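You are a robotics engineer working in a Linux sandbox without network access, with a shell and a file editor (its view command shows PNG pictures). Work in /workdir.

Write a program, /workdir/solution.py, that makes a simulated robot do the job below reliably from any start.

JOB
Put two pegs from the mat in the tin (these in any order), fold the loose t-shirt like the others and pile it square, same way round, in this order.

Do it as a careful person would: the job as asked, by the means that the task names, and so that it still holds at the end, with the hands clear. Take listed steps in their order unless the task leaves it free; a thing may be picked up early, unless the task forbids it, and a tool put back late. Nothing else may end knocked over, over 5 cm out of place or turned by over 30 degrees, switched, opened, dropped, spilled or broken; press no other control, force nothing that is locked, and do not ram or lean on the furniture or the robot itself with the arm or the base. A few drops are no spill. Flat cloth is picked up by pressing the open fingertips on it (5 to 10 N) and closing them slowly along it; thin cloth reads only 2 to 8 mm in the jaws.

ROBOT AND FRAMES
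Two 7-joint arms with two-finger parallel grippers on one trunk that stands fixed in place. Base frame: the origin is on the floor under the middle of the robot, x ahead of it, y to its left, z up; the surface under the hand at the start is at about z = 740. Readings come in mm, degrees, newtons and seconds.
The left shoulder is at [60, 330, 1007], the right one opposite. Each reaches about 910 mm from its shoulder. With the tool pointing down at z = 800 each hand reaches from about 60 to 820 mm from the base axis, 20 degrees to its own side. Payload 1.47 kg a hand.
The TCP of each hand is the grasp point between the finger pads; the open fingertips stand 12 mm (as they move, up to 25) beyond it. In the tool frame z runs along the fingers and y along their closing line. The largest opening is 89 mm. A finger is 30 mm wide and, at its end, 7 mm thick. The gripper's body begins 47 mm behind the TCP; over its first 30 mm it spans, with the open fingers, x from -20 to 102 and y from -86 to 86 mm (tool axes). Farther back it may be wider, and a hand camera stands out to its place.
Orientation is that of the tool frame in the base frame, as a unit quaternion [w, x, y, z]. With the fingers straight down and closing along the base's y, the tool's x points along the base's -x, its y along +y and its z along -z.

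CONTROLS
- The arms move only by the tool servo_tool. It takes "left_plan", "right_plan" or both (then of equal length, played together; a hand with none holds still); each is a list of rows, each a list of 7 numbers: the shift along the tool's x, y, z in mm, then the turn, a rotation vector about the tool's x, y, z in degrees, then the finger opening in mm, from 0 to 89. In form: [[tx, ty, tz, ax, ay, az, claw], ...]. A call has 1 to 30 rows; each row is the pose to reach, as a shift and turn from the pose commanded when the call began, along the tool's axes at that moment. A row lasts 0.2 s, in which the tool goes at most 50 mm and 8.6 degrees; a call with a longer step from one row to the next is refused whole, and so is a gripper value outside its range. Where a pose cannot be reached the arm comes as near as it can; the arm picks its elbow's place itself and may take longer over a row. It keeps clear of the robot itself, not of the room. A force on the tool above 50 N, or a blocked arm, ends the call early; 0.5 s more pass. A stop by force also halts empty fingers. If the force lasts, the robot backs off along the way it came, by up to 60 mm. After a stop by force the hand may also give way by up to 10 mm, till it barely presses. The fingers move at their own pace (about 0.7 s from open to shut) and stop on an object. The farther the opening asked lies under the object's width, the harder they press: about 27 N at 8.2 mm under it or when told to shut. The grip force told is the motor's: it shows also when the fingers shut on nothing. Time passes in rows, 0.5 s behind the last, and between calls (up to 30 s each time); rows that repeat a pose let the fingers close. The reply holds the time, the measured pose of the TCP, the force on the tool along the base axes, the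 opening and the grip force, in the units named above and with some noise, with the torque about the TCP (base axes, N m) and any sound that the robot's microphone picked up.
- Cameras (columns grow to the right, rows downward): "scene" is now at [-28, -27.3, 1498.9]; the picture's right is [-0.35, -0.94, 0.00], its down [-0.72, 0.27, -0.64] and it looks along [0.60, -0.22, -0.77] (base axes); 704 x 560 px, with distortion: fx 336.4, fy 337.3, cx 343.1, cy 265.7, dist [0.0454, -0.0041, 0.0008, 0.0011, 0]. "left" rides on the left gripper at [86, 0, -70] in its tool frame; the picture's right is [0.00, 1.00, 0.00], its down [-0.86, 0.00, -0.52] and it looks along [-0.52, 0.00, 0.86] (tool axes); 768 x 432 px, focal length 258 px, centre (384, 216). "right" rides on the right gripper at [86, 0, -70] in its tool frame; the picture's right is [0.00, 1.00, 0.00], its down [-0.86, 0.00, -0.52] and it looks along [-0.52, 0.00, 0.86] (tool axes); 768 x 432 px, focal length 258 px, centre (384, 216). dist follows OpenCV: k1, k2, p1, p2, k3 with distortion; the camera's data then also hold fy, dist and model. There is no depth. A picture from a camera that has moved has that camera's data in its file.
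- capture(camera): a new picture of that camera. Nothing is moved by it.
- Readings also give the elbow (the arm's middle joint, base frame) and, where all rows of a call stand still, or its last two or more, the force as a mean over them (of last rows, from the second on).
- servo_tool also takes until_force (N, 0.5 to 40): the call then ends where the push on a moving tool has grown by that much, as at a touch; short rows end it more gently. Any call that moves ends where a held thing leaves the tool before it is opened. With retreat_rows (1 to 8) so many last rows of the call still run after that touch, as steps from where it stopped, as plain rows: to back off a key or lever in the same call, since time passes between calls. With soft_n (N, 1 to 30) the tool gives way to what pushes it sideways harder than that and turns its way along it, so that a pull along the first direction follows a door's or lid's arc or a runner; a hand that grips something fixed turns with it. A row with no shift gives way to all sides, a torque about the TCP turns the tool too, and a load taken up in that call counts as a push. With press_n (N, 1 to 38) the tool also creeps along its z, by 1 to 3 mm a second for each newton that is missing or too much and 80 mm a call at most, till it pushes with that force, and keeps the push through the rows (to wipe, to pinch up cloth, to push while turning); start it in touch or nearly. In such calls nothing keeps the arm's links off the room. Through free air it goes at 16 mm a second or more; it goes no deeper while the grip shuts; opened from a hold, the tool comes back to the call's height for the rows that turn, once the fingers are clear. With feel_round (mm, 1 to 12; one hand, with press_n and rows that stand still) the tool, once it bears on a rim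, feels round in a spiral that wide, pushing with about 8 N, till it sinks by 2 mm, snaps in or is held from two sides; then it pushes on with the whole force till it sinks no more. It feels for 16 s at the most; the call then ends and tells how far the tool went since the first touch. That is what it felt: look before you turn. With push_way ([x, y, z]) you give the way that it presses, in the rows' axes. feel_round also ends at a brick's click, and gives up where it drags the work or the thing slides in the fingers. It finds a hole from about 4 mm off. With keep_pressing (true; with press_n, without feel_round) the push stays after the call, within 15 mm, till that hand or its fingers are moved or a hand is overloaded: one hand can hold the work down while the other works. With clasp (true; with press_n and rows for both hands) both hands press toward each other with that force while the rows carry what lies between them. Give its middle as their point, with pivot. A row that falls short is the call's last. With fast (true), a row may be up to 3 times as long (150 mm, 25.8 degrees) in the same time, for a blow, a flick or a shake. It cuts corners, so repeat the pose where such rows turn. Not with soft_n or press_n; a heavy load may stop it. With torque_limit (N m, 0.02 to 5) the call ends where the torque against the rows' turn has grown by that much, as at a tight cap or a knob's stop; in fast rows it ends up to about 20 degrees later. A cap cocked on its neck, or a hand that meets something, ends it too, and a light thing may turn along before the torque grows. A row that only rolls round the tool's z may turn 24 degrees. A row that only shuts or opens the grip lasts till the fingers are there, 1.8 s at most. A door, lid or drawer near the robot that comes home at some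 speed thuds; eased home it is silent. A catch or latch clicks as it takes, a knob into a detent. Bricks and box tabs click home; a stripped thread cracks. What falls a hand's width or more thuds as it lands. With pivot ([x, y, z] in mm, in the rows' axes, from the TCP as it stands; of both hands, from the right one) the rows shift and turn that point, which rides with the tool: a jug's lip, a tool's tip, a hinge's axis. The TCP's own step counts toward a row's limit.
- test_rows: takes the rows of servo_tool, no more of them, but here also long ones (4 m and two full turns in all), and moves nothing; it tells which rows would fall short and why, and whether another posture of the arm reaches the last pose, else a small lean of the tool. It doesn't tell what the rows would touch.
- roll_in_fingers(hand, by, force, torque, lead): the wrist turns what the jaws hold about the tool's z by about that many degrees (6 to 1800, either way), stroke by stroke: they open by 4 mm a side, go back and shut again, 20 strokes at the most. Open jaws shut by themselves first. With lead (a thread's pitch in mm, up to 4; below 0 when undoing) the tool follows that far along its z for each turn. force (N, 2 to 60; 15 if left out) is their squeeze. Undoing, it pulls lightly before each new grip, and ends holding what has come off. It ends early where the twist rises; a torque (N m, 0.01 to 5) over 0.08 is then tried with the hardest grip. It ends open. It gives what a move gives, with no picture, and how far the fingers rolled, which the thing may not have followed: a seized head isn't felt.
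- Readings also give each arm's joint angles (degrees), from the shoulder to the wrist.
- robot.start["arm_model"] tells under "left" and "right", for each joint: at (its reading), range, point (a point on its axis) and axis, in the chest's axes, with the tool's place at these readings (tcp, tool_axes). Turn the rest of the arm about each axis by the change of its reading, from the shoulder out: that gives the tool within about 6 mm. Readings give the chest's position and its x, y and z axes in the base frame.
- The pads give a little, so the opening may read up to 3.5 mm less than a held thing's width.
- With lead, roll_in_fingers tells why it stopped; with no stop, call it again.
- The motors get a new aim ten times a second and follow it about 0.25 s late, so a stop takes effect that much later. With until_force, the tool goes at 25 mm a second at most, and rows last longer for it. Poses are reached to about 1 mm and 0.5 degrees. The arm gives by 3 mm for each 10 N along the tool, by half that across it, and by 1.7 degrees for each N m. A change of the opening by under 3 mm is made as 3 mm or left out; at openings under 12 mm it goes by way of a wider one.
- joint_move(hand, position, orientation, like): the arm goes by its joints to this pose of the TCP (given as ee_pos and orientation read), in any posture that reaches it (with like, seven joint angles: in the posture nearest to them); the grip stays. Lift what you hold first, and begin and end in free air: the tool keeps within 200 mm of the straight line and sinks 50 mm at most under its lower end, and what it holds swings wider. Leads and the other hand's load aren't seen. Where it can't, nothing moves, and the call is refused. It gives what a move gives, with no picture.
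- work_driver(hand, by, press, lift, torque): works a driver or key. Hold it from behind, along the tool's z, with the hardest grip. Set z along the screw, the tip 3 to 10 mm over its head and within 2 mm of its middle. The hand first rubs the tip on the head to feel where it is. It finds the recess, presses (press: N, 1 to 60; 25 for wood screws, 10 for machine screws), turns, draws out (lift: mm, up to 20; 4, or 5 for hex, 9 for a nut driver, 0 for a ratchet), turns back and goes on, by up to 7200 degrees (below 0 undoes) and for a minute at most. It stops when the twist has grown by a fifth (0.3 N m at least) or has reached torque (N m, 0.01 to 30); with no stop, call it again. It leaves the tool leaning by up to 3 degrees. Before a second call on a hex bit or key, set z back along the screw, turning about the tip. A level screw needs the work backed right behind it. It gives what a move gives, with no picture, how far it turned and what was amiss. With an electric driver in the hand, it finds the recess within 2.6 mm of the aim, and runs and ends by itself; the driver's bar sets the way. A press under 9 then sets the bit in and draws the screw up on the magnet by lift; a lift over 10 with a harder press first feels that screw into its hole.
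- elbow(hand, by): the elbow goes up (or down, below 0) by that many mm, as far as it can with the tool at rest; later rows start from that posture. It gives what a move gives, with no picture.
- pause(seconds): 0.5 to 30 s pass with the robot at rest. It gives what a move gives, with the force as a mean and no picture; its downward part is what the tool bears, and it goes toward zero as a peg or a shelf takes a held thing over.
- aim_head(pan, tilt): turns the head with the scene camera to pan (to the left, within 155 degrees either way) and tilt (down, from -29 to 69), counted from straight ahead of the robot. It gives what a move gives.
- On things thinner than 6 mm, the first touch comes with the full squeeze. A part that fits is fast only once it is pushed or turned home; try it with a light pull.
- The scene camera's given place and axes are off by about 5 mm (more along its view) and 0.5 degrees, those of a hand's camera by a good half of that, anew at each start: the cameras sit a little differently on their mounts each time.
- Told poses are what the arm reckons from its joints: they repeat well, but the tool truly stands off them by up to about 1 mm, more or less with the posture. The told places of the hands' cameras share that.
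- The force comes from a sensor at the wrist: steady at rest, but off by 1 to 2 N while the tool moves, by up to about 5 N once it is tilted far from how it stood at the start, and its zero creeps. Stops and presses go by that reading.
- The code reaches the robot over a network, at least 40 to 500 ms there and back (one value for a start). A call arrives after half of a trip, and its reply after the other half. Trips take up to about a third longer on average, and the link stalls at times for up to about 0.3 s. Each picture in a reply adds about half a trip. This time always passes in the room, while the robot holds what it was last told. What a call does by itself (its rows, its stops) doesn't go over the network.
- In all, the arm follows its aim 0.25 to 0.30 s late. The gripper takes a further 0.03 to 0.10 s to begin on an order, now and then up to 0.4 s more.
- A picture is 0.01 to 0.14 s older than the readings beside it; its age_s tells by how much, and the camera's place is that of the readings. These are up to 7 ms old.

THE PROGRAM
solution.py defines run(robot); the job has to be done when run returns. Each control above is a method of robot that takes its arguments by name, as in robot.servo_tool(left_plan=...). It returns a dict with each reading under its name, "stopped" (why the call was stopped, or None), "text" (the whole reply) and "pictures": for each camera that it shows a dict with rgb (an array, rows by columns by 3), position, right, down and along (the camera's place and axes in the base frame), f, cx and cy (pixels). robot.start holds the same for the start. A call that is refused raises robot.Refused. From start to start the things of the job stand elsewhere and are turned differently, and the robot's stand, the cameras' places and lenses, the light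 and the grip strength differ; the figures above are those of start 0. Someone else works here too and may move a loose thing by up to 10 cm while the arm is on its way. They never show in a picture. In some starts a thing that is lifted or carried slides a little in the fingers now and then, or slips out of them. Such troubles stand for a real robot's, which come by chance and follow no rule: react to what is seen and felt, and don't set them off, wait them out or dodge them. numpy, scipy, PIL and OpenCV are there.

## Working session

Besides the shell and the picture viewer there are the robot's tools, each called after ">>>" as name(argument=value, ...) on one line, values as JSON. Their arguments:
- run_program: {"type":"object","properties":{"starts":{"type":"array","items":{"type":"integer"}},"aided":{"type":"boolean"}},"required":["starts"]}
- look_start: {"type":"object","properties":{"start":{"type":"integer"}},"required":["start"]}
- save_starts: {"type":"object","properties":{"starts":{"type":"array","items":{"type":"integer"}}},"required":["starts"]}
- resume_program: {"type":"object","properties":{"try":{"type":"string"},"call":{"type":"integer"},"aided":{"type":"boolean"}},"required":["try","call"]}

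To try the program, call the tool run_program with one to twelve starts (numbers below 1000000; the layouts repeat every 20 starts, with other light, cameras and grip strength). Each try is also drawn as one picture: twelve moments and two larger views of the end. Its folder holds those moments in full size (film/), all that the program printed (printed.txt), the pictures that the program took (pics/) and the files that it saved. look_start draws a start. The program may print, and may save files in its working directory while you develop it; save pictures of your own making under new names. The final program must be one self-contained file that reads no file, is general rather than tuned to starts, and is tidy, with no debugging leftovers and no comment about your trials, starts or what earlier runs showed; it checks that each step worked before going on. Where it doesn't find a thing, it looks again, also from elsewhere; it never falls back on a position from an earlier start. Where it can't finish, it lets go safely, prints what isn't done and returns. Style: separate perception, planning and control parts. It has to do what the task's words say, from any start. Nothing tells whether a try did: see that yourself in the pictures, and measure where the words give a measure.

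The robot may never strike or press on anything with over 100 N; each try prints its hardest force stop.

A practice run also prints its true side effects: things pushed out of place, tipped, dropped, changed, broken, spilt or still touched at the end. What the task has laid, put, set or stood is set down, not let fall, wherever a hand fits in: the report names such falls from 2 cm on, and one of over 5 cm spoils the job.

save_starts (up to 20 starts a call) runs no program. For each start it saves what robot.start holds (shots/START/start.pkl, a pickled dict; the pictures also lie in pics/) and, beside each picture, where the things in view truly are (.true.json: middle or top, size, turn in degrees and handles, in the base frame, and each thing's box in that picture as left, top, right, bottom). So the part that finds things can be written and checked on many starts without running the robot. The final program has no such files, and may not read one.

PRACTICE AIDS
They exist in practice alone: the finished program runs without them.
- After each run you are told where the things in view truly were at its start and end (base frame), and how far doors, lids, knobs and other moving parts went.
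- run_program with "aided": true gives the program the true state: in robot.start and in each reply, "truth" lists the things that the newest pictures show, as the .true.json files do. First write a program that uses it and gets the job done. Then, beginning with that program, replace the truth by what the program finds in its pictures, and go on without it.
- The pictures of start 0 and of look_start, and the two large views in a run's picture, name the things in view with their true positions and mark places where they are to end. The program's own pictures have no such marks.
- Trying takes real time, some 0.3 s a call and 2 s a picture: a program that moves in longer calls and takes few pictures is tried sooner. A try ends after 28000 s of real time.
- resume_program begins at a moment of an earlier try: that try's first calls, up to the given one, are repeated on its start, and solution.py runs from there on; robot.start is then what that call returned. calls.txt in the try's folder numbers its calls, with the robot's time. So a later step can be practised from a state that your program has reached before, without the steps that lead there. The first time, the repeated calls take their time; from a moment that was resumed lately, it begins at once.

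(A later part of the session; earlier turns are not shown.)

```bash
cd /workdir; cat parts/1_geometry.py parts/2_*.py
```

```text
"""Puts two pegs in the tin, then spreads, folds and piles the loose t-shirt.

Lengths are in mm, angles in degrees, places in the robot's base frame.
"""
import contextlib
import math
from collections import namedtuple

import cv2
import numpy as np
from scipy import ndimage
from scipy.spatial.transform import Rotation

HANDS = ("left", "right")
SIDE = {"left": 1.0, "right": -1.0}
SHOULDER = {"left": np.array([60.0, 330.0, 1007.0]), "right": np.array([60.0, -330.0, 1007.0])}
TABLE_Z = 740.0
TABLE_NEAR, TABLE_LEFT, TABLE_RIGHT = 280.0, 175.0, -1020.0
BOARD_TOP = 8.0
TIN_RIM = 48.0
PEG_TOP = 22.0
PEG_SIZE = np.array([18.0, 74.0])

# Half of a flat t-shirt as (u, v): u runs across it, v from the top of the collar to the hem.
SHIRT_HALF = np.array([(0, 17), (20, 15), (40, 9), (57, 0), (148, 43), (268, 120), (216, 214), (177, 204),
                       (174, 490), (0, 490)], float)
NECK, SLEEVE_TIP, SLEEVE_FOOT, ARMPIT, HEM_END = SHIRT_HALF[[3, 5, 6, 7, 8]]
LEAVES_V, PRINT_V = 84.0, 118.0


class Mishap(Exception):
    """A step did not go as planned, so the scene has to be looked at again."""


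# ------------------------------------------------------------------ geometry

def unit(v):
    v = np.asarray(v, float)
    return v / max(np.linalg.norm(v), 1e-9)


def length(v):
    return float(np.linalg.norm(v))


def way(angle):
    return np.array([math.cos(math.radians(angle)), math.sin(math.radians(angle))])


def heading(v):
    return math.degrees(math.atan2(v[1], v[0]))


def wrap(angle, period=360.0):
    return (angle + period / 2) % period - period / 2


def across(v):
    return np.array([-v[1], v[0]])


def at(xy, z):
    return np.array([xy[0], xy[1], z], float)


def nearest(points, place):
    return points[np.argmin(np.linalg.norm(points - place, axis=1))]


class Frame:
    """A place and a heading on the table: v runs along the heading, u to its left."""

    def __init__(self, origin, angle):
        self.origin, self.angle = np.asarray(origin, float), float(angle)
        self.v = way(angle)
        self.u = across(self.v)

    def world(self, uv):
        return self.origin + np.asarray(uv, float) @ np.array([self.u, self.v])

    def local(self, xy):
        return (np.asarray(xy, float) - self.origin) @ np.array([self.u, self.v]).T


Box = namedtuple("Box", "frame width depth")


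def box_corners(box, margin=0.0):
    half = np.array([box.width / 2 + margin, box.depth / 2 + margin])
    return box.frame.world(half * [(-1, -1), (1, -1), (1, 1), (-1, 1)])


def gap_to(box, points):
    """How far points lie outside a box."""
    beyond = np.abs(box.frame.local(points)) - (box.width / 2, box.depth / 2)
    return np.linalg.norm(np.maximum(beyond, 0), axis=-1)


def bounding_box(points, near_angle=None):
    """Smallest rectangle round the points, headed along its long side or nearest to a given angle."""
    centre, (depth, width), angle = cv2.minAreaRect(np.asarray(points, np.float32))
    turns = int(width > depth) if near_angle is None else round((near_angle - angle) / 90.0)
    if turns % 2:
        depth, width = width, depth
    return Box(Frame(centre, wrap(angle + 90.0 * turns)), width, depth)


def bulk_box(points, near_angle):
    """The rectangle that the points fill, leaving out small ends that stick out."""
    def box_at(angle):
        frame = Frame((0, 0), angle)
        low, high = np.percentile(frame.local(points), [1, 99], axis=0)
        return Box(Frame(frame.world((low + high) / 2), wrap(angle)), *((high - low) / 0.98))

    rough = bounding_box(points, near_angle).frame.angle
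    return min((box_at(rough + turn) for turn in np.arange(-15, 15.1, 0.5)), key=lambda box: box.width * box.depth)


# ---------------------------------------------------------------- perception

GRID_X, GRID_Y, CELL = 1000.0, 300.0, 2.0
GRID_SHAPE = (430, 700)
WOOD = np.array([165.0, 133.0, 94.0])

Pile = namedtuple("Pile", "frame width depth top")
Pattern = namedtuple("Pattern", "edge inside")
Fit = namedtuple("Fit", "frame error")


def to_world(cells):
    cells = np.asarray(cells, float)
    return np.stack([GRID_X - cells[..., 1] * CELL, GRID_Y - cells[..., 0] * CELL], -1)


def to_cells(points):
    points = np.asarray(points, float)
    return np.stack([(GRID_Y - points[..., 1]) / CELL, (GRID_X - points[..., 0]) / CELL], -1)


GRID = to_world(np.stack(np.meshgrid(np.arange(GRID_SHAPE[1]), np.arange(GRID_SHAPE[0])), -1))
ON_TABLE = (GRID[..., 0] > TABLE_NEAR + 4) & (GRID[..., 1] > TABLE_RIGHT + 6) & (GRID[..., 1] < TABLE_LEFT - 6)


def project(picture, points):
    """Pixels at which a hand camera shows these points."""
    d = np.asarray(points, float) - picture["position"]
    depth = np.maximum(d @ np.asarray(picture["along"]), 1e-3)
    x, y = d @ np.asarray(picture["right"]) / depth, d @ np.asarray(picture["down"]) / depth
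    if "dist" in picture:
        k1, k2, p1, p2, k3 = picture["dist"]
        r2 = np.minimum(x * x + y * y, 4.0)
        k = 1 + k1 * r2 + k2 * r2 ** 2 + k3 * r2 ** 3
        x, y = x * k + 2 * p1 * x * y + p2 * (r2 + 2 * x * x), y * k + p1 * (r2 + 2 * y * y) + 2 * p2 * x * y
    return np.stack([x * picture["f"] + picture["cx"], y * picture.get("fy", picture["f"]) + picture["cy"]], -1)


class View:
    """A picture as seen from straight above, true to scale at the height z, its colours balanced on the table's wood."""

    def __init__(self, picture, z):
        self.z, self.eye = z, np.asarray(picture["position"], float)
        pixels = project(picture, np.dstack([GRID, np.full(GRID_SHAPE, z)])).clip(-1e4, 1e4).astype(np.float32)
        self.rgb = cv2.remap(np.ascontiguousarray(picture["rgb"]), pixels, None, cv2.INTER_LINEAR)
        colours = cv2.GaussianBlur(self.rgb, (0, 0), 0.7).astype(np.float32)
        r, g, b = np.moveaxis(colours, -1, 0)
        wood = ON_TABLE & (r > 1.08 * g) & (r < 1.6 * g) & (g > 1.15 * b) & (b > 0.38 * r) & (r > 50)
        if wood.sum() > 2000:
            colours *= WOOD / np.median(colours[wood], 0)
        self.r, self.g, self.b = np.moveaxis(colours, -1, 0)

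    def green(self):
        core = (self.g > 1.16 * self.r + 2) & (self.g > 1.02 * self.b)
        return grown(core, 4) & (self.g > self.r)

    def blue(self):
        return (self.b > 1.2 * self.r + 8) & (self.b > 1.1 * self.g)

    def yellow(self):
        return (self.b < 0.47 * self.g) & (self.g > 0.62 * self.r) & (self.r > self.g) & (self.r > 70)

    def orange(self):
        return (self.r > 1.38 * self.g) & (self.r > 2.25 * self.b) & (self.r > 70)

    def light_green(self):
        return (self.g > 132) & (self.g > 1.02 * self.r) & (self.b < 0.71 * self.g)

    def pale(self):
        return (self.b > 0.74 * self.r) & (self.r > 0.9 * self.g) & (self.r > 100)

    def shown_at(self, points):
        """Where points at other heights appear in this view."""
        d = np.asarray(points, float) - self.eye
        return self.eye[:2] + d[..., :2] * (self.z - self.eye[2]) / d[..., 2:]


def disc(radius):
    size = 2 * int(round(radius / CELL)) + 1
    return cv2.getStructuringElement(cv2.MORPH_ELLIPSE, (size, size))


def grown(mask, radius):
    return cv2.dilate(mask.astype(np.uint8), disc(radius)) > 0


def shrunk(mask, radius):
    return cv2.erode(mask.astype(np.uint8), disc(radius)) > 0


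def opened(mask, radius):
    return grown(shrunk(mask, radius), radius)


def blobs(mask, least_area):
    """The connected parts of a mask, largest first."""
    labels, _ = ndimage.label(mask)
    areas = np.bincount(labels.ravel())[1:] * CELL ** 2
    return [labels == i + 1 for i in np.argsort(-areas) if areas[i] >= least_area]


def hull_mask(points):
    mask = np.zeros(GRID_SHAPE, np.uint8)
    cv2.fillConvexPoly(mask, cv2.convexHull(np.round(to_cells(points)).astype(np.int32)), 1)
    return mask > 0


def outline(mask):
    contours, _ = cv2.findContours(mask.astype(np.uint8), cv2.RETR_EXTERNAL, cv2.CHAIN_APPROX_NONE)
    return to_world(max(contours, key=len)[:, 0])


def sample(image, points):
    cells = to_cells(points)
    return ndimage.map_coordinates(image, [cells[..., 1], cells[..., 0]], order=1, mode="nearest")


def signed_distance(mask):
    """Distance to the mask's edge, below zero inside it."""
    inside, outside = (cv2.distanceTransform(m.astype(np.uint8), cv2.DIST_L2, 5) for m in (mask, ~mask))
    return np.where(mask, 0.5 - inside, outside - 0.5) * CELL


def find_tin(picture):
    view = View(picture, TABLE_Z + TIN_RIM)
    for blob in blobs(opened(view.yellow(), 2), 3500):
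        box = bounding_box(GRID[blob], 0.0)
        if 100 < box.width < 150 and 100 < box.depth < 150:
            return box
    return None


def peg_among(points):
    """Which of the points lie in the peg-sized window that holds the most of them and cuts through the fewest."""
    windows = []
    for angle in range(0, 180, 5):
        local = Frame((0, 0), angle).local(points)
        beyond = (np.abs(local[None] - local[::3, None]) - PEG_SIZE / 2).max(-1)
        scores = 3 * (beyond < 3).sum(1) - 2 * (beyond < 9).sum(1)
        windows.append((scores.max(), beyond[scores.argmax()] < 3))
    return max(windows, key=lambda window: window[0])[1]


def find_pegs(picture):
    """Takes one peg after the other out of what is blue, so that pegs that touch are told apart."""
    blue = View(picture, TABLE_Z + PEG_TOP).blue() & ON_TABLE
    pegs = []
    for blob in blobs(grown(blue, 4), 700):
        points = GRID[blob & blue]
        while 400 < len(points) * CELL ** 2 < 8000:
            peg = bounding_box(points[peg_among(points)])
            pegs.append(peg)
            points = points[gap_to(peg, points) > 3]
    return [peg for peg in pegs if peg.depth > 45]


def cloth_blobs(view, pile=None):
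    """Outlines of green cloth with their prints filled in, leaving out the pile if it is given."""
    mask = view.green()
    if pile is not None:
        corners = box_corners(pile, 12.0)
        mask &= ~hull_mask(view.shown_at([at(c, z) for c in corners for z in (TABLE_Z + BOARD_TOP, pile.top)]))
    return [ndimage.binary_fill_holes(blob) for blob in blobs(opened(mask, 2), 2500)]


def find_motif(view, mask):
    """Middle of what shows of the orange and light green motif on the shirt's chest."""
    found = blobs(grown(view.orange() | view.light_green(), 4) & mask, 500)
    return GRID[found[0]].mean(0) if found else None


def find_chest(view, mask):
    """The shirt's frame as its motif gives it, if both the root and the leaves of the carrot show."""
    root, leaves = (GRID[colour & shrunk(mask, 4)] for colour in (view.orange(), view.light_green()))
    if len(root) * CELL ** 2 < 300 or len(leaves) * CELL ** 2 < 150:
        return None
    root, leaves = np.median(root, 0), np.median(leaves, 0)
    return Frame(leaves - LEAVES_V * unit(root - leaves), heading(root - leaves)) if 25 < length(root - leaves) < 60 else None


def find_folded(picture, z):
    """The folded shirt that lies on the pale board: its box, headed to the collar, and its motif."""
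    view = View(picture, z)
    for mask in cloth_blobs(view):
        motif = find_motif(view, mask)
        lettering = view.pale() & shrunk(mask, 4)
        on_board = (view.pale() & ON_TABLE)[grown(mask, 16) & ~grown(mask, 8)].mean() > 0.3
        if on_board and motif is not None and lettering.any():
            return bulk_box(GRID[mask], heading(motif - np.median(GRID[lettering], 0))), at(motif, z)
    return None


def find_board(picture, near):
    """The pale board under the pile, headed like the frame `near`, which has to be roughly on it."""
    view = View(picture, TABLE_Z + BOARD_TOP)
    cloth = ndimage.binary_fill_holes(opened(view.green(), 2))
    around = (np.linalg.norm(GRID - near.origin, axis=2) < 330) & ON_TABLE & ~cloth
    margins = [blob for blob in blobs(opened(view.pale() & around, 2), 500) if (blob & grown(cloth, 14)).any()]
    box = bounding_box(GRID[np.any(margins, 0)], near.angle) if margins else None
    return box if box and 200 < box.width < 300 and 260 < box.depth < 360 else None


def crossing(eyes, points):
    """The point nearest to the lines of sight from the eyes through the points."""
    normals = [np.eye(3) - np.outer(unit(p - e), unit(p - e)) for e, p in zip(eyes, points)]
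    return np.linalg.solve(sum(normals), sum(n @ e for n, e in zip(normals, eyes)))


def tip_at(mask, point, radius=40.0):
    """A point of the outline with the direction that leads into the cloth."""
    cloth = GRID[mask]
    return point, unit(cloth[np.linalg.norm(cloth - point, axis=1) < radius].mean(0) - point)


def sharp_tips(mask):
    """Corners that stick out of the cloth's outline, sharpest first."""
    edge = outline(mask)
    fill = sum(sample(cv2.filter2D(mask.astype(np.float32), -1, disc(r) / disc(r).sum()), edge) for r in (20, 40))
    tips = []
    for point in edge[np.argsort(fill)]:
        if len(tips) < 6 and all(length(point - tip) > 50 for tip in tips):
            tips.append(point)
    return [tip_at(mask, tip) for tip in tips]


def poking_end(view, mask):
    """The shaded flap that pokes out farthest from under a heap: likely a free end of the cloth."""
    shade = np.clip(1 - view.g / np.median(view.g[mask]), 0, None) * shrunk(mask, 2)
    bare = 1 - cv2.GaussianBlur(mask.astype(np.float32), (0, 0), 12 / CELL)
    score = cv2.GaussianBlur(shade * bare ** 5, (0, 0), 12 / CELL)
    return GRID[np.unravel_index(score.argmax(), GRID_SHAPE)]


def farthest_tip(mask, origin):
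    edge = outline(mask)
    return tip_at(mask, edge[np.argmax(np.linalg.norm(edge - origin, axis=1))])


def outermost(mask, outward):
    edge = outline(mask)
    reach = edge @ unit(outward)
    return edge[reach > reach.max() - 3].mean(0)


def find_hem(mask):
    """The shirt's frame if the far end of the cloth is straight and square and as wide as its hem."""
    left, right = outermost(mask, (1, 1)), outermost(mask, (1, -1))
    end, half = Frame((left + right) / 2, heading(left - right) - 90), length(left - right) / 2
    u, v = end.local(outline(mask)).T
    edge, flanks = v[(np.abs(u) < half - 25) & (v > -100)], np.abs(u[(v < -30) & (v > -90)])
    if 140 < half < 190 and abs(end.angle) < 14 and edge.size and flanks.size:
        if -20 < edge.min() and edge.max() < 32 and 140 < flanks.min() and flanks.max() < 196:
            return Frame(end.world((0, np.median(edge) - HEM_END[1])), end.angle)
    return None


def both_halves(points):
    points = np.asarray(points, float)
    return np.vstack([points * [-1, 1], points])


def along_edge(corners, count):
    return np.vstack([np.linspace(a, b, count) for a, b in zip(corners, corners[1:])])


def flank_pattern(side):
    """A sleeve and the side seam below it."""
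    edge = np.vstack([along_edge([(205, 80), SLEEVE_TIP, SLEEVE_FOOT, ARMPIT], 5), along_edge([(177, 220), (175, 390)], 12)])
    return Pattern(edge * (side, 1), np.array([(200, 150), (150, 120), (140, 260), (155, 340)]) * (side, 1))


TOP_EDGE = along_edge(SHIRT_HALF[1:4], 3)
TRUNK = both_halves([(60, v) for v in (80, 180, 280, 380)])
BODY = Pattern(both_halves(np.vstack([TOP_EDGE, along_edge([NECK, SHIRT_HALF[4]], 8), along_edge([(176, 235), (175, 420)], 12)])), TRUNK)
STRIP = Pattern(both_halves(np.vstack([TOP_EDGE, along_edge([NECK, (90, 16)], 3), along_edge([(96, 60), (105, 240), (98, 430)], 7)])), TRUNK)


def misfit(distance, pattern, poses):
    """Mean gap between a pattern and the cloth's outline; a pose is the place of the pattern's middle and its angle."""
    turn = np.radians(poses[:, 2:])

    def gaps(points):
        u, v = (points - pattern.edge.mean(0)).T
        x, y = poses[:, :1] + v * np.cos(turn) - u * np.sin(turn), poses[:, 1:2] + v * np.sin(turn) + u * np.cos(turn)
        return sample(distance, np.stack([x, y], -1))

    return np.minimum(np.abs(gaps(pattern.edge)), 12).mean(1) + np.clip(gaps(pattern.inside), 0, 20).mean(1)


def fit_pattern(mask, pattern, frames):
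    """The shirt's frame, near one of those given, in which the pattern fits the outline best, and the misfit."""
    distance, middle = signed_distance(mask), pattern.edge.mean(0)
    guesses = np.array([[*frame.world(middle), frame.angle] for frame in frames])
    steps = np.stack(np.meshgrid(*[np.arange(-2, 3)] * 3), -1).reshape(-1, 3) * [1, 1, 0.3]
    fits = []
    for pose in guesses[np.argsort(misfit(distance, pattern, guesses))[:8]]:
        for size in (4, 4, 2, 1, 0.5):
            poses = pose + steps * size
            errors = misfit(distance, pattern, poses)
            pose = poses[np.argmin(errors)]
        fits.append((errors.min(), tuple(pose)))
    error, (x, y, angle) = min(fits)
    return Fit(Frame(Frame((x, y), angle).world(-middle), wrap(angle)), error)


def centred(mask, frame, rows):
    """The frame moved and turned onto the line that halves the cloth at these distances from the collar."""
    u, v = frame.local(GRID[mask]).T
    cuts = [(row, u[np.abs(v - row) < CELL]) for row in rows]
    middles = [(row, (cut.min() + cut.max()) / 2) for row, cut in cuts if cut.size]
    if len(middles) < len(rows) / 2:
        return frame
    slope, shift = np.polyfit(*np.transpose(middles), 1)
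    return Frame(frame.world((shift, 0)), frame.angle + math.degrees(slope))


def find_body(mask, hem):
    """The frame of a shirt that lies at full length, fitted to its shoulders and sides since its hem may be turned under."""
    guesses = [Frame(hem.world((u, v)), hem.angle + turn) for u in (-20, 0, 20) for v in (-10, 10, 30, 50) for turn in (-4, 0, 4)]
    frame, error = fit_pattern(mask, BODY, guesses)
    return centred(mask, frame, np.r_[20:45:4, 240:420:12]) if error < 5.5 and hem_length(mask, frame) > 435 else None


def find_strip(mask, near):
    """The frame of a shirt whose sides are turned in."""
    return centred(mask, fit_pattern(mask, STRIP, [near]).frame, np.r_[20:440:15])


def reach_out(mask, frame, side, along):
    """How far the cloth reaches to one side at that distance from the collar."""
    u, v = frame.local(outline(mask)).T
    return float(np.max(side * u[np.abs(v - along) < 12], initial=0))


def widest_place(mask, frame):
    """The side and the distance from the collar at which the cloth reaches out farthest, and how far."""
    u, v = frame.local(outline(mask)).T
    farthest = np.abs(u).argmax()
    return np.sign(u[farthest]), float(np.clip(v[farthest], 40, v.max() - 20)), abs(u[farthest])


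def hem_length(mask, frame):
    """How far the far end of the cloth lies from the top of the collar."""
    u, v = frame.local(outline(mask)).T
    end = v[(np.abs(u) < 85) & (v > 300)]
    return float(np.median(end)) if end.size else 0.0


def find_flank(mask, side):
    """Tries the armpit and a point of the side seam on all pairs of points of the outline that are as far apart."""
    edge = outline(mask)[::2]
    pairs = np.argwhere(np.abs(np.linalg.norm(edge[None] - edge[:, None], axis=2) - 176) < 2.5)
    seams = [Frame(edge[a], heading(edge[b] - edge[a])) for a, b in pairs]
    frames = [Frame(seam.world(-ARMPIT * (side, 1)), seam.angle) for seam in seams]
    return fit_pattern(mask, flank_pattern(side), frames) if frames else Fit(None, math.inf)


def is_face_up(view, mask, frame):
    motif = find_motif(view, mask)
    return motif is not None and length(frame.local(motif) - (0, PRINT_V)) < 50


def overhang(mask, box):
    """How far the cloth reaches beyond a box: to the left, far side, right and near side."""
    local = box.frame.local(outline(mask))
    half = np.array([box.width, box.depth]) / 2
    return np.r_[local.max(0) - half, -local.min(0) - half]


def pack_fault(view, mask, pack, pile):
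    """What is wrong with the folded shirt, if anything."""
    if abs(pack.width - pile.width) > 26 or abs(pack.depth - pile.depth) > 30:
        return "it measures %.0f by %.0f mm" % (pack.width, pack.depth)
    if overhang(mask, pack).max() > 17:
        return "something sticks out of it"
    leaves = pack.frame.local(GRID[view.light_green() & shrunk(mask, 10)])
    if len(leaves) * CELL ** 2 < 150 or abs(np.median(leaves[:, 0])) > 25:
        return "its collar does not show in the middle"
    return None


def pile_fault(view, mask, pile):
    """What is wrong with the shirt on top of the pile, if anything."""
    if overhang(mask, pile).max() > 28:
        return "it hangs over the pile's edge"
    chest = find_chest(view, mask)
    if chest is None or abs(wrap(chest.angle - pile.frame.angle - 180)) > 20:
        return "it is not the same way round"
    return None
```

```bash
cd /workdir; cat parts/3_*.py parts/4_*.py
```

```text
# ------------------------------------------------------------------ planning

TOOL_DOWN = np.diag([1.0, -1.0, -1.0])
WRIST_NEAREST, WRIST_REACH = 180.0, 622.0
STRIP_HALF, FOLDED_LENGTH = 102.0, 478.0
PACK_X, BOARD_X = 648.0, 465.0

Grip = namedtuple("Grip", "spot inward opening lean", defaults=[None])

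# A side is taken `along` from the collar and `inset` from its edge, and laid over a crease that far from the middle.
# A last tug toward the collar tightens the side seam, which draws the cloth between the grips in.
SideFold = namedtuple("SideFold", "along inset anchored crease tug")


def lean_matrix(lean):
    return Rotation.from_rotvec([lean[1], -lean[0], 0.0], degrees=True).as_matrix()


def finger_axis(lean):
    return lean_matrix(lean) @ [0.0, 0.0, -1.0]


def tool_matrix(yaw, lean):
    """The tool's axes when it is turned by `yaw` and its fingers then lean along the vector `lean`."""
    return lean_matrix(lean) @ Rotation.from_euler("z", yaw, degrees=True).as_matrix() @ TOOL_DOWN


def tip_length(opening):
    """How far the fingertips stand beyond the TCP."""
    return 25.0 - 13.0 * ((opening + 10.0) ** 2 - 100.0) / 9701.0


def wrist_distance(hand, point, lean):
    along = finger_axis(lean)
    d = point - 247.0 * along - SHOULDER[hand]
    axial = d @ along
    return math.hypot(length(d - axial * along) - 76.0, axial)


def reach_lean(hand, point, wish=(0.0, 0.0), beyond=0.0):
    """The lean nearest to the wish with which the TCP, or a point so far beyond it, gets to the point."""
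    out = unit((point - SHOULDER[hand])[:2])

    def distance(lean):
        return wrist_distance(hand, point - beyond * finger_axis(lean), lean)

    if distance(wish) < WRIST_NEAREST:
        out = -out
    leans = [wish + angle * out for angle in range(0, 91, 3)]
    for lean in leans:
        if WRIST_NEAREST <= distance(lean) <= WRIST_REACH:
            return lean
    return min(leans, key=distance)


def natural_yaw(hand, point):
    return heading(np.asarray(point[:2]) - SHOULDER[hand][:2])


def jaw_yaw(hand, point, closing, prefer=None):
    """A yaw within the wrist's range at which the jaws close along the heading `closing`."""
    middle = natural_yaw(hand, point)
    first = middle + wrap(closing + 90.0 - middle, 180.0)
    options = [yaw for yaw in (first - 180, first, first + 180) if abs(yaw - middle) < 135]
    return min(options, key=lambda yaw: abs(yaw - (middle if prefer is None else prefer)))


def pinch_posture(hand, grip):
    """Closing direction and lean that put both fingertips on the table at the grip; None if out of reach."""
    point = at(grip.spot, TABLE_Z + 25)
    if grip.lean is not None and wrist_distance(hand, point, grip.lean) <= WRIST_REACH:
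        return grip.inward, grip.lean
    options = []
    for turn in range(-90, 90, 10):
        inward = way(heading(grip.inward) + turn)
        side = across(inward) * math.copysign(1, across(inward) @ (point - SHOULDER[hand])[:2])
        for angle in range(0, 52, 3):
            if wrist_distance(hand, point, angle * side) <= WRIST_REACH:
                options.append((angle + 0.5 * abs(turn), turn, inward, angle * side))
                break
    return min(options, key=lambda option: option[:2])[2:] if options else None


def can_pinch(hand, grip, obstacles):
    """Whether the grip is on the table, in reach, and leaves the fingers clear of the boxes given."""
    posture = pinch_posture(hand, grip)
    if posture is None or grip.spot[0] < TABLE_NEAR + 5:
        return False
    closing, lean = posture
    tips = grip.spot + np.outer([-1, 1], closing) * (grip.opening / 2 + 4)
    knuckles = tips - unit(lean) * 50 * math.tan(math.radians(length(lean)))
    return all(gap_to(box, np.vstack([tips, knuckles])).min() > 18 for box in obstacles)


def peg_grip(peg, obstacles):
    """The place on a peg, in its own frame, at which the fingers stand freest, and how free that is."""
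    finger = np.array([(side * u, v) for side in (1, -1) for u in (18, 26) for v in (-15, 0, 15)])

    def freedom(shift):
        return min([8.0] + [gap_to(box, peg.frame.world(finger + shift)).min() for box in obstacles]) - 0.1 * length(shift)

    shift = max((np.array([u, v]) for u in (0, -4, 4) for v in (0, -10, 10, -18, 18)), key=freedom)
    return shift, freedom(shift)


def tip_grip(tip, inset, opening):
    """A grip that gathers a corner of the cloth from its sides."""
    point, inward = tip
    return Grip(point + inset * inward, across(inward), opening)


def corner_grip(mask, outward, inset, opening):
    """A grip that closes along the diagonal of the cloth's outermost corner in that direction."""
    return Grip(outermost(mask, outward) - inset * unit(outward), -unit(outward), opening)


def cuff_grips(mask, frame, side):
    """Grips along the end of a sleeve, from its tip to its foot."""
    edge = outline(mask & (GRID[..., 0] > TABLE_NEAR + 15))
    u, v = frame.local(edge).T
    tip = frame.local(edge[np.argmax(side * u - 2 * np.maximum(np.abs(v - 145) - 75, 0))])
    places = frame.world(tip + np.outer(np.linspace(0, 1, 4), (SLEEVE_FOOT - SLEEVE_TIP) * (side, 1)))
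    return [tip_grip(tip_at(mask, nearest(edge, place)), 19, 34) for place in places]


def sleeve_grips(view, mask, obstacles):
    """Grips with which the shirt, laid toward the robot, comes to lie face down, and how far its hem then swings left.

    Where only the right hand can take hold, the other sleeve has to be found by letting the shirt hang.
    """
    fits = {side: find_flank(mask, side) for side in (1, -1)}
    seen = min(fits, key=lambda side: fits[side].error)
    frame = fits[seen].frame if fits[seen].error < 4.0 else find_chest(view, mask)
    if frame is not None:
        cuffs = {side: cuff_grips(mask, frame, side) for side in (1, -1)}
        wearers_left = 1 if is_face_up(view, mask, frame) else -1
        out = [side for side in (wearers_left, -wearers_left) if side * frame.local(cuffs[side][0].spot)[0] > 135]
        for step, left in enumerate(cuffs[-wearers_left] if len(out) == 2 else []):
            right = cuffs[wearers_left][0]
            if left.spot[1] > right.spot[1] + 150 and can_pinch("left", left, obstacles):
                return {"right": right, "left": left}, 15.0 + 17.0 * step
        if out:
            return {"right": cuffs[out[0]][0]}, 0.0
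    return {"right": cuff_grips(mask, fits[seen].frame, seen)[0]} if fits[seen].error < 7.5 else {}, 0.0


def hem_grips(mask, frame, obstacles):
    """A grip on each end of the hem, or None if one of them is hemmed in."""
    grips = {hand: corner_grip(mask, SIDE[hand] * frame.u + frame.v, 20, 28.0) for hand in HANDS}
    for hand in HANDS:
        options = [grips[hand]._replace(spot=grips[hand].spot - SIDE[hand] * shift * frame.u) for shift in (0, 12, 24)]
        grips[hand] = next((grip for grip in options if can_pinch(hand, grip, obstacles)), None)
    return grips if all(grips.values()) else None


def free_up_to(tin):
    """The y at which the free middle of the table ends on the left."""
    return float(box_corners(tin)[:, 1].min()) if tin is not None else -150.0


def lay_line(tin, pile, room):
    """The y along which the shirt is laid: between tin and pile, near the left hand, but with that much room to the tin."""
    left = free_up_to(tin)
    return min(left - room, max((left + box_corners(pile)[:, 1].max()) / 2, -340.0))


def shoulder_grips(mask, frame, inset):
    """A grip on the edge of each shoulder, so near the collar that no cloth beyond the grips can flap over."""
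    grips = {}
    for hand, side in SIDE.items():
        slope = unit(SHIRT_HALF[4] - NECK) * (side, 1)
        edge = nearest(outline(mask), frame.world(NECK * (side, 1) + 26 * slope))
        inward = unit(frame.world(side * across(slope)) - frame.origin)
        grips[hand] = Grip(edge + inset * inward, inward, 26.0, -12 * side * across(inward))
    return grips


def pack_grips(pack, mask):
    """A grip on the fold near each of its ends, with the outer finger beside the cloth so that both halves are held alike."""
    grips = {}
    for hand, side in SIDE.items():
        edge = nearest(outline(mask), pack.frame.world((side * (pack.width / 2 - 26), -pack.depth / 2)))
        inward = way(pack.frame.angle + 20 * side)
        grips[hand] = Grip(edge + 6 * inward, inward, 38.0, -12 * side * across(inward))
    return grips


def left_reach(y, z, lean):
    """The largest x at which the left hand's fingertips get to this y and z with that much lean."""
    for x in range(750, 500, -5):
        tips = np.array([x, y, z])
        outward = lean * way(natural_yaw("left", tips))
        if wrist_distance("left", tips - finger_axis(outward) * tip_length(0), outward) <= WRIST_REACH:
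            break
    return float(x)


def edge_grip(mask, frame, side, along, inset, obstacles):
    """A grip on a side with the outer finger beside the cloth: only if the very edge is held does the flap turn over."""
    edge = reach_out(mask, frame, side, along)
    grips = [Grip(frame.world((side * (edge - inset - more), along)), -side * frame.u, 26.0) for more in range(0, 60, 10)]
    return next((grip for grip in grips if can_pinch("right", grip, obstacles)), grips[0])


def board_route(start, end):
    """Frames through which the board's near edge is drawn.

    The board keeps off the far side of the table's middle, and it turns only while it travels sideways.
    """
    turn, travel = wrap(end.angle - start.angle), abs(end.origin[1] - start.origin[1])
    if travel < 6 * abs(turn):
        swung = Frame(start.world((-6 * turn, 0)), end.angle)
        return [swung] + board_route(swung, end)
    if travel < 200:
        return [end]
    inner, outer = sorted((start, end), key=lambda frame: -frame.origin[1])
    return [Frame(inner.origin - (4, 0.45 * travel), inner.angle + 0.35 * wrap(outer.angle - inner.angle)), end]


# ------------------------------------------------------------------- control

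class Arms:
    """Moves the hands through poses given as place, yaw, lean and opening."""

    def __init__(self, robot):
        self.robot = robot
        self.reply = robot.start
        self.claw = {hand: self.gap(hand) for hand in HANDS}

    def time(self):
        return self.reply["time"]

    def position(self, hand):
        return np.array(self.reply[hand + "_ee_pos"], float)

    def matrix(self, hand):
        w, x, y, z = self.reply[hand + "_orientation"]
        return Rotation.from_quat([x, y, z, w]).as_matrix()

    def fingertips(self, hand):
        return self.position(hand) + self.matrix(hand)[:, 2] * tip_length(self.gap(hand))

    def gap(self, hand):
        return self.reply[hand + "_finger_gap"]

    def span(self):
        return length(self.fingertips("left") - self.fingertips("right"))

    def holds(self, hand):
        return self.claw[hand] == 0 and self.gap(hand) > 1.0

    def state(self, hand):
        """x, y, z, yaw, lean along x, lean along y and opening."""
        m = self.matrix(hand)
        lean = unit(m[:2, 2]) * math.degrees(math.acos(np.clip(-m[2, 2], -1, 1)))
        yaw = heading((lean_matrix(lean).T @ m)[:, 0])
        rough = natural_yaw(hand, self.position(hand)) + SIDE[hand] * self.reply[hand + "_joint angles"][6]
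        return np.r_[self.position(hand), rough + wrap(yaw - rough), lean, self.claw[hand]]

    def yaw(self, hand):
        return self.state(hand)[3]

    def order(self, control, **arguments):
        try:
            self.reply = control(**arguments)
        except self.robot.Refused as refusal:
            raise Mishap("a move was refused: %s" % refusal) from refusal

    def picture(self, camera):
        return self.robot.capture(camera=camera)["pictures"][camera]

    def move(self, *legs, **options):
        """Goes through legs, each a dict of the hands' goals and maybe its least number of "rows"."""
        hands = [hand for hand in HANDS if any(hand in leg for leg in legs)]
        scale = 3.0 if options.get("fast") else 1.0
        now = {hand: self.state(hand) for hand in hands}
        holding = [hand for hand in HANDS if self.holds(hand)]
        path = []
        for leg in legs:
            goal = {hand: self._goal(hand, now[hand], **leg.get(hand, {})) for hand in hands}
            count = leg.get("rows", 1)
            for change in (goal[hand] - now[hand] for hand in hands):
                turn = abs(change[3]) + length(change[4:6])
                count = max(count, math.ceil(length(change[:3]) / (49.0 * scale)), math.ceil(turn / (8.4 * scale)))
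            path += [{hand: now[hand] + (goal[hand] - now[hand]) * (i + 1) / count for hand in hands} for i in range(count)]
            now = goal
        while path:
            part, path = path[:28], path[28:]
            plans = {hand + "_plan": self._rows(hand, [states[hand] for states in part]) for hand in hands}
            self.order(self.robot.servo_tool, **plans, **options)
            self.claw.update({hand: part[-1][hand][6] for hand in hands})
            stopped = self.reply["stopped"]
            if any(self.claw[hand] == 0 and not self.holds(hand) for hand in holding):
                raise Mishap("something slipped out of the fingers")
            if stopped and "left the tool" in stopped:
                reached = np.argmin([sum(length(states[hand][:3] - self.position(hand)) for hand in hands) for states in part])
                path = part[reached:] + path
            elif stopped and "until_force" in options:
                return
            elif stopped:
                raise Mishap(stopped)
            elif "out of reach" in self.reply["text"] and any(length(part[-1][hand][:3] - self.position(hand)) > 20 for hand in hands):
                raise Mishap("a pose was out of reach")

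    @staticmethod
    def _goal(hand, state, tcp=None, tips=None, yaw=None, lean=None, wish=(0.0, 0.0), claw=None):
        """A place is that of the TCP or of the fingertips; with no lean given the hand keeps as near the wish as it can."""
        goal = state.copy()
        if yaw is not None:
            goal[3] = yaw
        if claw is not None:
            goal[6] = claw
        if lean is not None:
            goal[4:6] = lean
        if tcp is not None or tips is not None:
            place, beyond = (np.asarray(tcp, float), 0.0) if tips is None else (tips, tip_length(goal[6]))
            if lean is None:
                goal[4:6] = reach_lean(hand, place, wish, beyond)
            goal[:3] = place - beyond * finger_axis(goal[4:6])
        return goal

    def _rows(self, hand, states):
        origin, axes = self.position(hand), self.matrix(hand)
        rows = []
        for s in states:
            turn = Rotation.from_matrix(axes.T @ tool_matrix(s[3], s[4:6])).as_rotvec(degrees=True)
            rows.append([float(v) for v in (*(axes.T @ (s[:3] - origin)), *turn, np.clip(s[6], 0, 89))])
        return rows

    def swing_to(self, hand, tcp, yaw, lean):
        """Goes by the joints into the posture with the elbow up and the wrist in mid range."""
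        out = natural_yaw(hand, tcp)
        like = [-SIDE[hand] * out, 0, 0, 100, 0, 70, SIDE[hand] * (yaw - out)]
        x, y, z, w = Rotation.from_matrix(tool_matrix(yaw, lean)).as_quat()
        self.order(self.robot.joint_move, hand=hand, position=[float(v) for v in tcp],
                   orientation=[float(v) for v in (w, x, y, z)], like=[float(v) for v in like])

    def untwist(self, hand):
        """Brings the elbow back up if it has wandered far to a side."""
        if abs(self.reply[hand + "_joint angles"][2]) > 38:
            state = self.state(hand)
            with contextlib.suppress(Mishap):
                self.swing_to(hand, state[:3], state[3], state[4:6])

    def shifted(self, hand, shift, **goal):
        """The goal that shifts a hand and keeps its lean."""
        return dict(tcp=self.position(hand) + shift, lean=self.state(hand)[4:6], **goal)

    def touch(self, hand, depth, force):
        """Lowers a hand by that much at most, till it meets something; returns the height of its fingertips."""
        self.move({hand: self.shifted(hand, (0, 0, -depth)), "rows": math.ceil(depth / 5)}, until_force=force)
        return self.fingertips(hand)[2]

    def press(self, hand, force, *legs):
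        """Goes through the legs while the hand pushes straight down."""
        self.move(*legs, press_n=force, push_way=[float(v) for v in self.matrix(hand).T @ [0, 0, -1.0]])

    def pinch(self, grips, surface=TABLE_Z, prefer=None, anchored=True):
        """Presses the open fingertips on the cloth and closes them; if anchored, the inner finger stays put."""
        over, down, slide = {}, {}, {}
        for hand, grip in grips.items():
            inward, lean = pinch_posture(hand, grip)
            tilt = math.radians(length(lean))
            tips = at(grip.spot + unit(lean) * min(8.0, length(lean)), surface + 8 + 15 * math.sin(tilt))
            yaw = jaw_yaw(hand, tips, heading(inward), (prefer or {}).get(hand))
            over[hand] = dict(tips=tips + [0, 0, 70], yaw=yaw, lean=lean, claw=grip.opening)
            down[hand] = dict(tips=tips, lean=lean)
            slide[hand] = at(inward, 0) * (grip.opening / 2 if anchored else 1.5)
        self.move(over, {"rows": 1}, fast=True)
        self.move(down, {"rows": 1})
        for hand, grip in grips.items():
            closing = [{hand: self.shifted(hand, slide[hand] * share, claw=claw)}
                       for share, claw in ((0.25, grip.opening * 0.75), (0.5, max(grip.opening * 0.5, 12)), (1.0, 0))]
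            self.press(hand, 7, {"rows": 3}, *closing, {"rows": 1})
            if not self.holds(hand):
                raise Mishap("the %s hand caught no cloth" % hand)

    def let_go(self, hands, opening=28.0):
        """Opens the fingers and draws them back and up."""
        def back(hand, along, up):
            return dict(tips=self.fingertips(hand) - along * self.matrix(hand)[:, 2] + (0, 0, up), wish=self.state(hand)[4:6])

        self.move({hand: dict(claw=opening) for hand in hands}, {hand: back(hand, 30, 0) for hand in hands},
                  {hand: back(hand, 50, 25) for hand in hands})
```

```bash
cd /workdir; sed -n 1,300p parts/5_job.py
```

```text
# ----------------------------------------------------------------------- job

LOOK_DOWN = (31.0, 0.0)
LIFT, BITE = 180.0, 13.0
LAST_START, LAST_SPREAD = 1000.0, 1350.0
OVERVIEW = dict(tcp=(380.0, -400.0, 1200.0), yaw=0.0, lean=LOOK_DOWN, claw=89.0)
PARKED = dict(tcp=(400.0, 90.0, 1000.0), yaw=-45.0, lean=(0.0, 0.0), claw=89.0)


def from_above(xy, height):
    """The goal at which a hand's camera looks straight down on a place from that height."""
    return dict(tcp=at(np.asarray(xy) - (38.0, 0.0), TABLE_Z + height - 104.0), yaw=0.0, lean=LOOK_DOWN, claw=89.0)


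class Job:
    def __init__(self, robot):
        self.arms = Arms(robot)
        self.tin = None
        self.pile = None
        self.board = None
        self.home = None
        self.laid = False

    def obstacles(self):
        return [box for box in (self.tin, self.pile) if box is not None]

    def pinch(self, grips, **options):
        for hand, grip in grips.items():
            if not can_pinch(hand, grip, self.obstacles()):
                raise Mishap("the %s hand cannot get at the cloth" % hand)
        self.arms.pinch(grips, **options)

    def get_ready(self):
        self.arms.swing_to("left", PARKED["tcp"], PARKED["yaw"], PARKED["lean"])
        self.arms.swing_to("right", OVERVIEW["tcp"], OVERVIEW["yaw"], OVERVIEW["lean"])

    def look_from(self, hand, goal, **others):
        goals = {hand: goal, **others}
        low = {h: self.arms.shifted(h, (0, 0, 880 - self.arms.position(h)[2])) for h in goals if self.arms.position(h)[2] < 840}
        self.arms.move(*([low] if low else []), goals, {"rows": 2}, fast=True)
        for h in goals:
            self.arms.untwist(h)
        return self.arms.picture(hand)

    # ---- pegs

    def sort_pegs(self, picture):
        """The pegs in the tin and those outside it."""
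        inside, outside = [], []
        for peg in find_pegs(picture) if self.tin else []:
            (inside if np.abs(self.tin.frame.local(peg.frame.origin)).max() < 55 else outside).append(peg)
        return inside, outside

    def put_pegs(self):
        stations = [((470, -30), 400), ((600, -150), 420), ((450, 100), 420), ((450, -200), 420)]
        station = 0
        for _ in range(14):
            try:
                picture = self.look_from("left", from_above(*stations[station % len(stations)]))
                self.tin = find_tin(picture) or self.tin
                inside, outside = self.sort_pegs(picture)
                if len(inside) >= 2:
                    return True
                if not outside:
                    station += 1
                    continue
                self.lay_peg(self.take_peg(outside), [self.tin.frame.local(peg.frame.origin) for peg in inside])
            except Mishap as mishap:
                print("Trying a peg again:", mishap)
                self.arms.move({"left": self.arms.shifted("left", (0, 0, 0), claw=40)},
                               {"left": self.arms.shifted("left", (0, 0, 60))})
        return False

    def take_peg(self, pegs):
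        """Takes the freest of the pegs, after a close look; returns the way from the fingers to its middle."""
        arms = self.arms

        def grip_on(peg):
            return peg_grip(peg, [self.tin] + [other for other in pegs if other is not peg])

        peg = max(pegs, key=lambda peg: grip_on(peg)[1] - peg.frame.origin[0] / 1000)
        for _ in range(5):
            yaw = jaw_yaw("left", peg.frame.origin, peg.frame.angle + 90)
            arms.move({"left": dict(tcp=at(peg.frame.origin, TABLE_Z + 105), yaw=yaw, claw=89)}, {"rows": 2}, fast=True)
            _, pegs = self.sort_pegs(arms.picture("left"))
            if not pegs:
                raise Mishap("the peg is not where it was")
            aim = peg.frame
            peg = min(pegs, key=lambda seen: length(seen.frame.origin - aim.origin))
            if length(peg.frame.origin - aim.origin) < 15 and abs(wrap(peg.frame.angle - aim.angle, 180)) < 15:
                break
        spot = peg.frame.world(grip_on(peg)[0])
        yaw = jaw_yaw("left", spot, peg.frame.angle + 90, arms.yaw("left"))
        arms.move({"left": dict(tips=at(spot, TABLE_Z + 60), yaw=yaw, claw=36), "rows": 3},
                  {"left": dict(tips=at(spot, TABLE_Z + 30)), "rows": 2})
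        if arms.touch("left", 33, 4) > TABLE_Z + 15:
            raise Mishap("a finger came down on something")
        arms.move({"left": arms.shifted("left", (0, 0, 4))}, {"left": dict(claw=0)})
        if not 9 < arms.gap("left") < 26:
            raise Mishap("the peg is not in the fingers")
        return (peg.frame.origin - spot) @ way(yaw)

    def lay_peg(self, ahead, taken):
        """Carries the peg low over the rim and sets it down beside those at the places `taken`."""
        arms = self.arms
        height = TABLE_Z + TIN_RIM + 12
        arms.move({"left": dict(tips=at(arms.position("left"), height)), "rows": 2})
        for _ in range(4):
            tin = self.tin.frame
            yaw = jaw_yaw("left", tin.origin, tin.angle, arms.yaw("left"))
            spots = [(0.0, 19.0), (0.0, -19.0)]
            spot = tin.world(max(spots, key=lambda s: min((length(np.subtract(s, t)) for t in taken), default=0))) - ahead * way(yaw)
            arms.move({"left": dict(tips=at(spot, height), yaw=yaw), "rows": 4}, {"rows": 1})
            self.tin = find_tin(arms.picture("left")) or self.tin
            if length(self.tin.frame.origin - tin.origin) < 12:
                break
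        arms.touch("left", height - TABLE_Z - 4, 3)
        arms.move({"left": arms.shifted("left", (0, 0, 1), claw=32), "rows": 2}, {"rows": 1},
                  {"left": arms.shifted("left", (0, 0, 75))})

    # ---- pile and board

    def find_pile(self):
        """Measures the pile from two sides, which also gives its height, and the board under it."""
        guess = TABLE_Z + 45
        for goal in (OVERVIEW, from_above((500, -650), 520), from_above((500, -150), 520)):
            first = self.look_from("right", goal, left=PARKED)
            self.tin = self.tin or find_tin(first)
            seen = find_folded(first, guess)
            if seen is None:
                continue
            second = self.look_from("right", from_above(seen[0].frame.origin - (40, 0), 460))
            close = find_folded(second, guess)
            self.board = close and find_board(second, close[0].frame)
            if self.board:
                top = crossing([np.asarray(p["position"]) for p in (first, second)], [seen[1], close[1]])[2]
                self.pile = Pile(*close[0], float(np.clip(top + 4, TABLE_Z + 45, TABLE_Z + 120)))
                return True
        return False

    def look_at_board(self, near):
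        """Finds the board anew; the pile is taken to have gone with it."""
        for offset, height in (((-30, 0), 480), ((20, 60), 560), ((20, -60), 560)):
            picture = self.look_from("right", from_above(near.origin + offset, height), left=PARKED)
            board = find_board(picture, near)
            if board is not None:
                old, new, pile = self.board.frame, board.frame, self.pile.frame
                self.pile = self.pile._replace(frame=Frame(new.world(old.local(pile.origin)), pile.angle + wrap(new.angle - old.angle)))
                self.board = board
                return picture
        raise Mishap("the board is not in sight")

    def slide_board(self, goal, turn):
        """Presses the open fingertips on the board's near margin and draws it to the goal.

        With the hand turned by 180 degrees its camera keeps clear of a higher pile.
        """
        arms = self.arms

        def near_edge(frame):
            return Frame(frame.world((-50, inset - self.board.depth / 2)), frame.angle)

        def on_margin(edge, z):
            return dict(tips=at(edge.origin, z), yaw=edge.angle - turn, lean=edge.v, claw=89)

        def miss():
            return length(self.board.frame.origin - goal.origin) + 2 * abs(wrap(self.board.frame.angle - goal.angle))

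        inset, low = 6.0, TABLE_Z + BOARD_TOP + 3
        for attempt in range(7):
            if miss() < 18 + 4 * attempt:
                return
            start = near_edge(self.board.frame)
            route = board_route(start, near_edge(goal))
            lag = np.sign(route[-1].origin[1] - ([start] + route)[-2].origin[1])
            route[-1] = Frame(route[-1].origin + (0, 8 * lag), route[-1].angle + 2.5 * lag)
            arms.move({"right": on_margin(start, self.pile.top + 80)}, {"rows": 1}, fast=True)
            arms.untwist("right")
            arms.move({"right": on_margin(start, self.pile.top + 14)}, {"rows": 1})
            if arms.touch("right", self.pile.top + 14 - low, 6) > low + 12:
                inset -= 4
            else:
                legs = [{"right": on_margin(b, low), "rows": 2 + int(length(b.origin - a.origin) / 28)}
                        for a, b in zip([start] + route, route)]
                with contextlib.suppress(Mishap):
                    arms.press("right", 23, {"rows": 3}, *legs, {"rows": 1})
                inset = min(inset + 2, 8.0)
            arms.move({"right": arms.shifted("right", at(-8 * goal.v, 100))})
            self.look_at_board(goal)
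        if miss() > 45:
            raise Mishap("the board does not follow the hand")

    # ---- spreading

    def look_at_shirt(self, z=TABLE_Z + 4, first=OVERVIEW):
        for goal in (first, from_above((550, -650), 560), from_above((550, -150), 560)):
            view = View(self.look_from("right", goal, left=PARKED), z)
            found = cloth_blobs(view, self.pile)
            if found:
                return view, found[0]
        raise Mishap("the shirt is not in sight")

    def spread(self):
        """Gets the shirt to lie flat and face down with its collar toward the robot; returns its frame and outline."""
        hem_lays, lowest, misses = 0, None, 0
        while self.arms.time() < LAST_SPREAD:
            try:
                view, mask = self.look_at_shirt()
                hem = find_hem(mask)
                body = hem and find_body(mask, hem)
                if body and not is_face_up(view, mask, body):
                    return body, mask
                grips = hem_grips(mask, hem, self.obstacles()) if hem and not body and hem_lays < 2 else None
                hem_lays = hem_lays + 1 if grips else 0
                if grips:
                    self.lay_by_hem(grips)
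                    continue
                grips, swing = sleeve_grips(view, mask, self.obstacles()) if lowest is None else ({}, 0.0)
                if not grips or not can_pinch("right", grips["right"], self.obstacles()):
                    grips, swing = {"right": self.any_end(view, mask, lowest, misses)}, 0.0
                    misses += 1
                self.pinch(grips, anchored=False)
                lowest = None if "left" in grips else self.take_lowest_corner()
                if lowest is None:
                    self.lay_stretched(swing, 290.0 if "left" in grips else 325.0)
            except Mishap as mishap:
                print("Spreading the shirt again:", mishap)
                lowest = None
                self.put_cloth_down()
        raise Mishap("the shirt would not lie flat")

    def any_end(self, view, mask, near, misses):
        """A grip on the corner nearest to the place given, else on a flap or, after misses, on the sharpest corners in turn."""
        if near is not None:
            grips = [tip_grip(tip_at(mask, nearest(outline(mask), near)), 14, 30)]
        else:
            flap = poking_end(view, mask)
            grips = [tip_grip((flap, unit(GRID[mask].mean(0) - flap)), 3, 25)] + [tip_grip(tip, 14, 30) for tip in sharp_tips(mask)]
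        grips = [grip for grip in grips + [Grip(GRID[mask].mean(0), way(90), 40)] if can_pinch("right", grip, self.obstacles())]
        if not grips:
            raise Mishap("no end of the shirt can be reached")
        return grips[0 if near is not None else misses % min(len(grips), 4)]

    def take_lowest_corner(self):
        """Lets the shirt hang from the right hand, lays its lowest corner on the table and takes that with the left.

        If the shirt hangs too short to be held by a corner, it is laid down instead and that lowest place is returned.
        """
        arms = self.arms
        arms.move({"right": dict(tips=arms.fingertips("right") + (0, 0, 140))},
                  {"right": dict(tcp=(420, -250, 1312), yaw=jaw_yaw("right", (420, -250), 0, arms.yaw("right")))})
        arms.move({"right": dict(tcp=(440, -250, 1280)), "rows": 2},
                  {"right": dict(tcp=(470, -540, 1005)), "left": dict(tcp=(430, -160, 960), yaw=-60, lean=25 * way(-60), claw=89)})
        found = [blob & (GRID[..., 1] > -470) for blob in cloth_blobs(View(arms.picture("left"), TABLE_Z + 4), self.pile)]
        held = arms.position("right")[:2]
        tip = farthest_tip(found[0], held) if found and found[0].any() else None
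        if tip is not None and length(tip[0] - held) > 250:
            self.pinch({"left": tip_grip(tip, 17, 34)}, anchored=False)
            return None
        arms.move({"right": dict(tips=np.array([470, -480, 900])), "left": PARKED}, {"right": dict(tips=np.array([400, -480, TABLE_Z + 50]))})
        arms.let_go(["right"])
        return np.array([470.0, -380.0]) if tip is None else tip[0]

    def abreast(self, x, line, z, span, rows=1):
        """The leg that brings the fingertips of both hands to either side of the line y, but never into the pile.

        Close to its shoulder the right hand points back, which keeps its elbow away from the left arm.
        """
        leg = {"rows": rows}
        for hand in HANDS:
            xy = np.array([x, line + SIDE[hand] * span / 2])
            leg[hand] = dict(tips=at(xy, z if gap_to(self.pile, xy) > 45 else max(z, self.pile.top + 20)))
        if z > 1000:
            leg["right"]["wish"] = np.array([-20.0, 10.0]) * np.clip((480 - x) / 240, 0, 1)
        return leg

    def lay_stretched(self, swing, end):
        """Draws the shirt taut between the hands and lays it toward the robot, down to x = end."""
        arms, to = self.arms, self.abreast
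        span = min(arms.span(), 420.0)
        line = lay_line(self.tin, self.pile, 225) - swing
        arms.move({hand: dict(tips=at(arms.fingertips(hand), max(arms.fingertips(hand)[2], 920))) for hand in HANDS},
                  to(480, line, 1190, span))
        arms.move(to(480, line, 1190, 580, 16), until_force=2)
        span = arms.span() - 15
        arms.move(to(480, line, 1190, span), to(705, line, 1170, span, 6), to(645, line, 1060, span, 4),
                  to(end + 65, line, 790, span), to(end, line, 758, span, 2))
        arms.let_go(HANDS)

    def lay_by_hem(self, grips):
        """Lifts the shirt by both ends of its hem, lowers it past the table's edge and draws it onto the table."""
        arms = self.arms
        self.pinch(grips)
        span = arms.span() + 4
        line = lay_line(self.tin, self.pile, 195)
        far = left_reach(line + span / 2, TABLE_Z + 28, 50)

        def to(x, z, rows=1):
            return self.abreast(x, line, z, span, rows)
```

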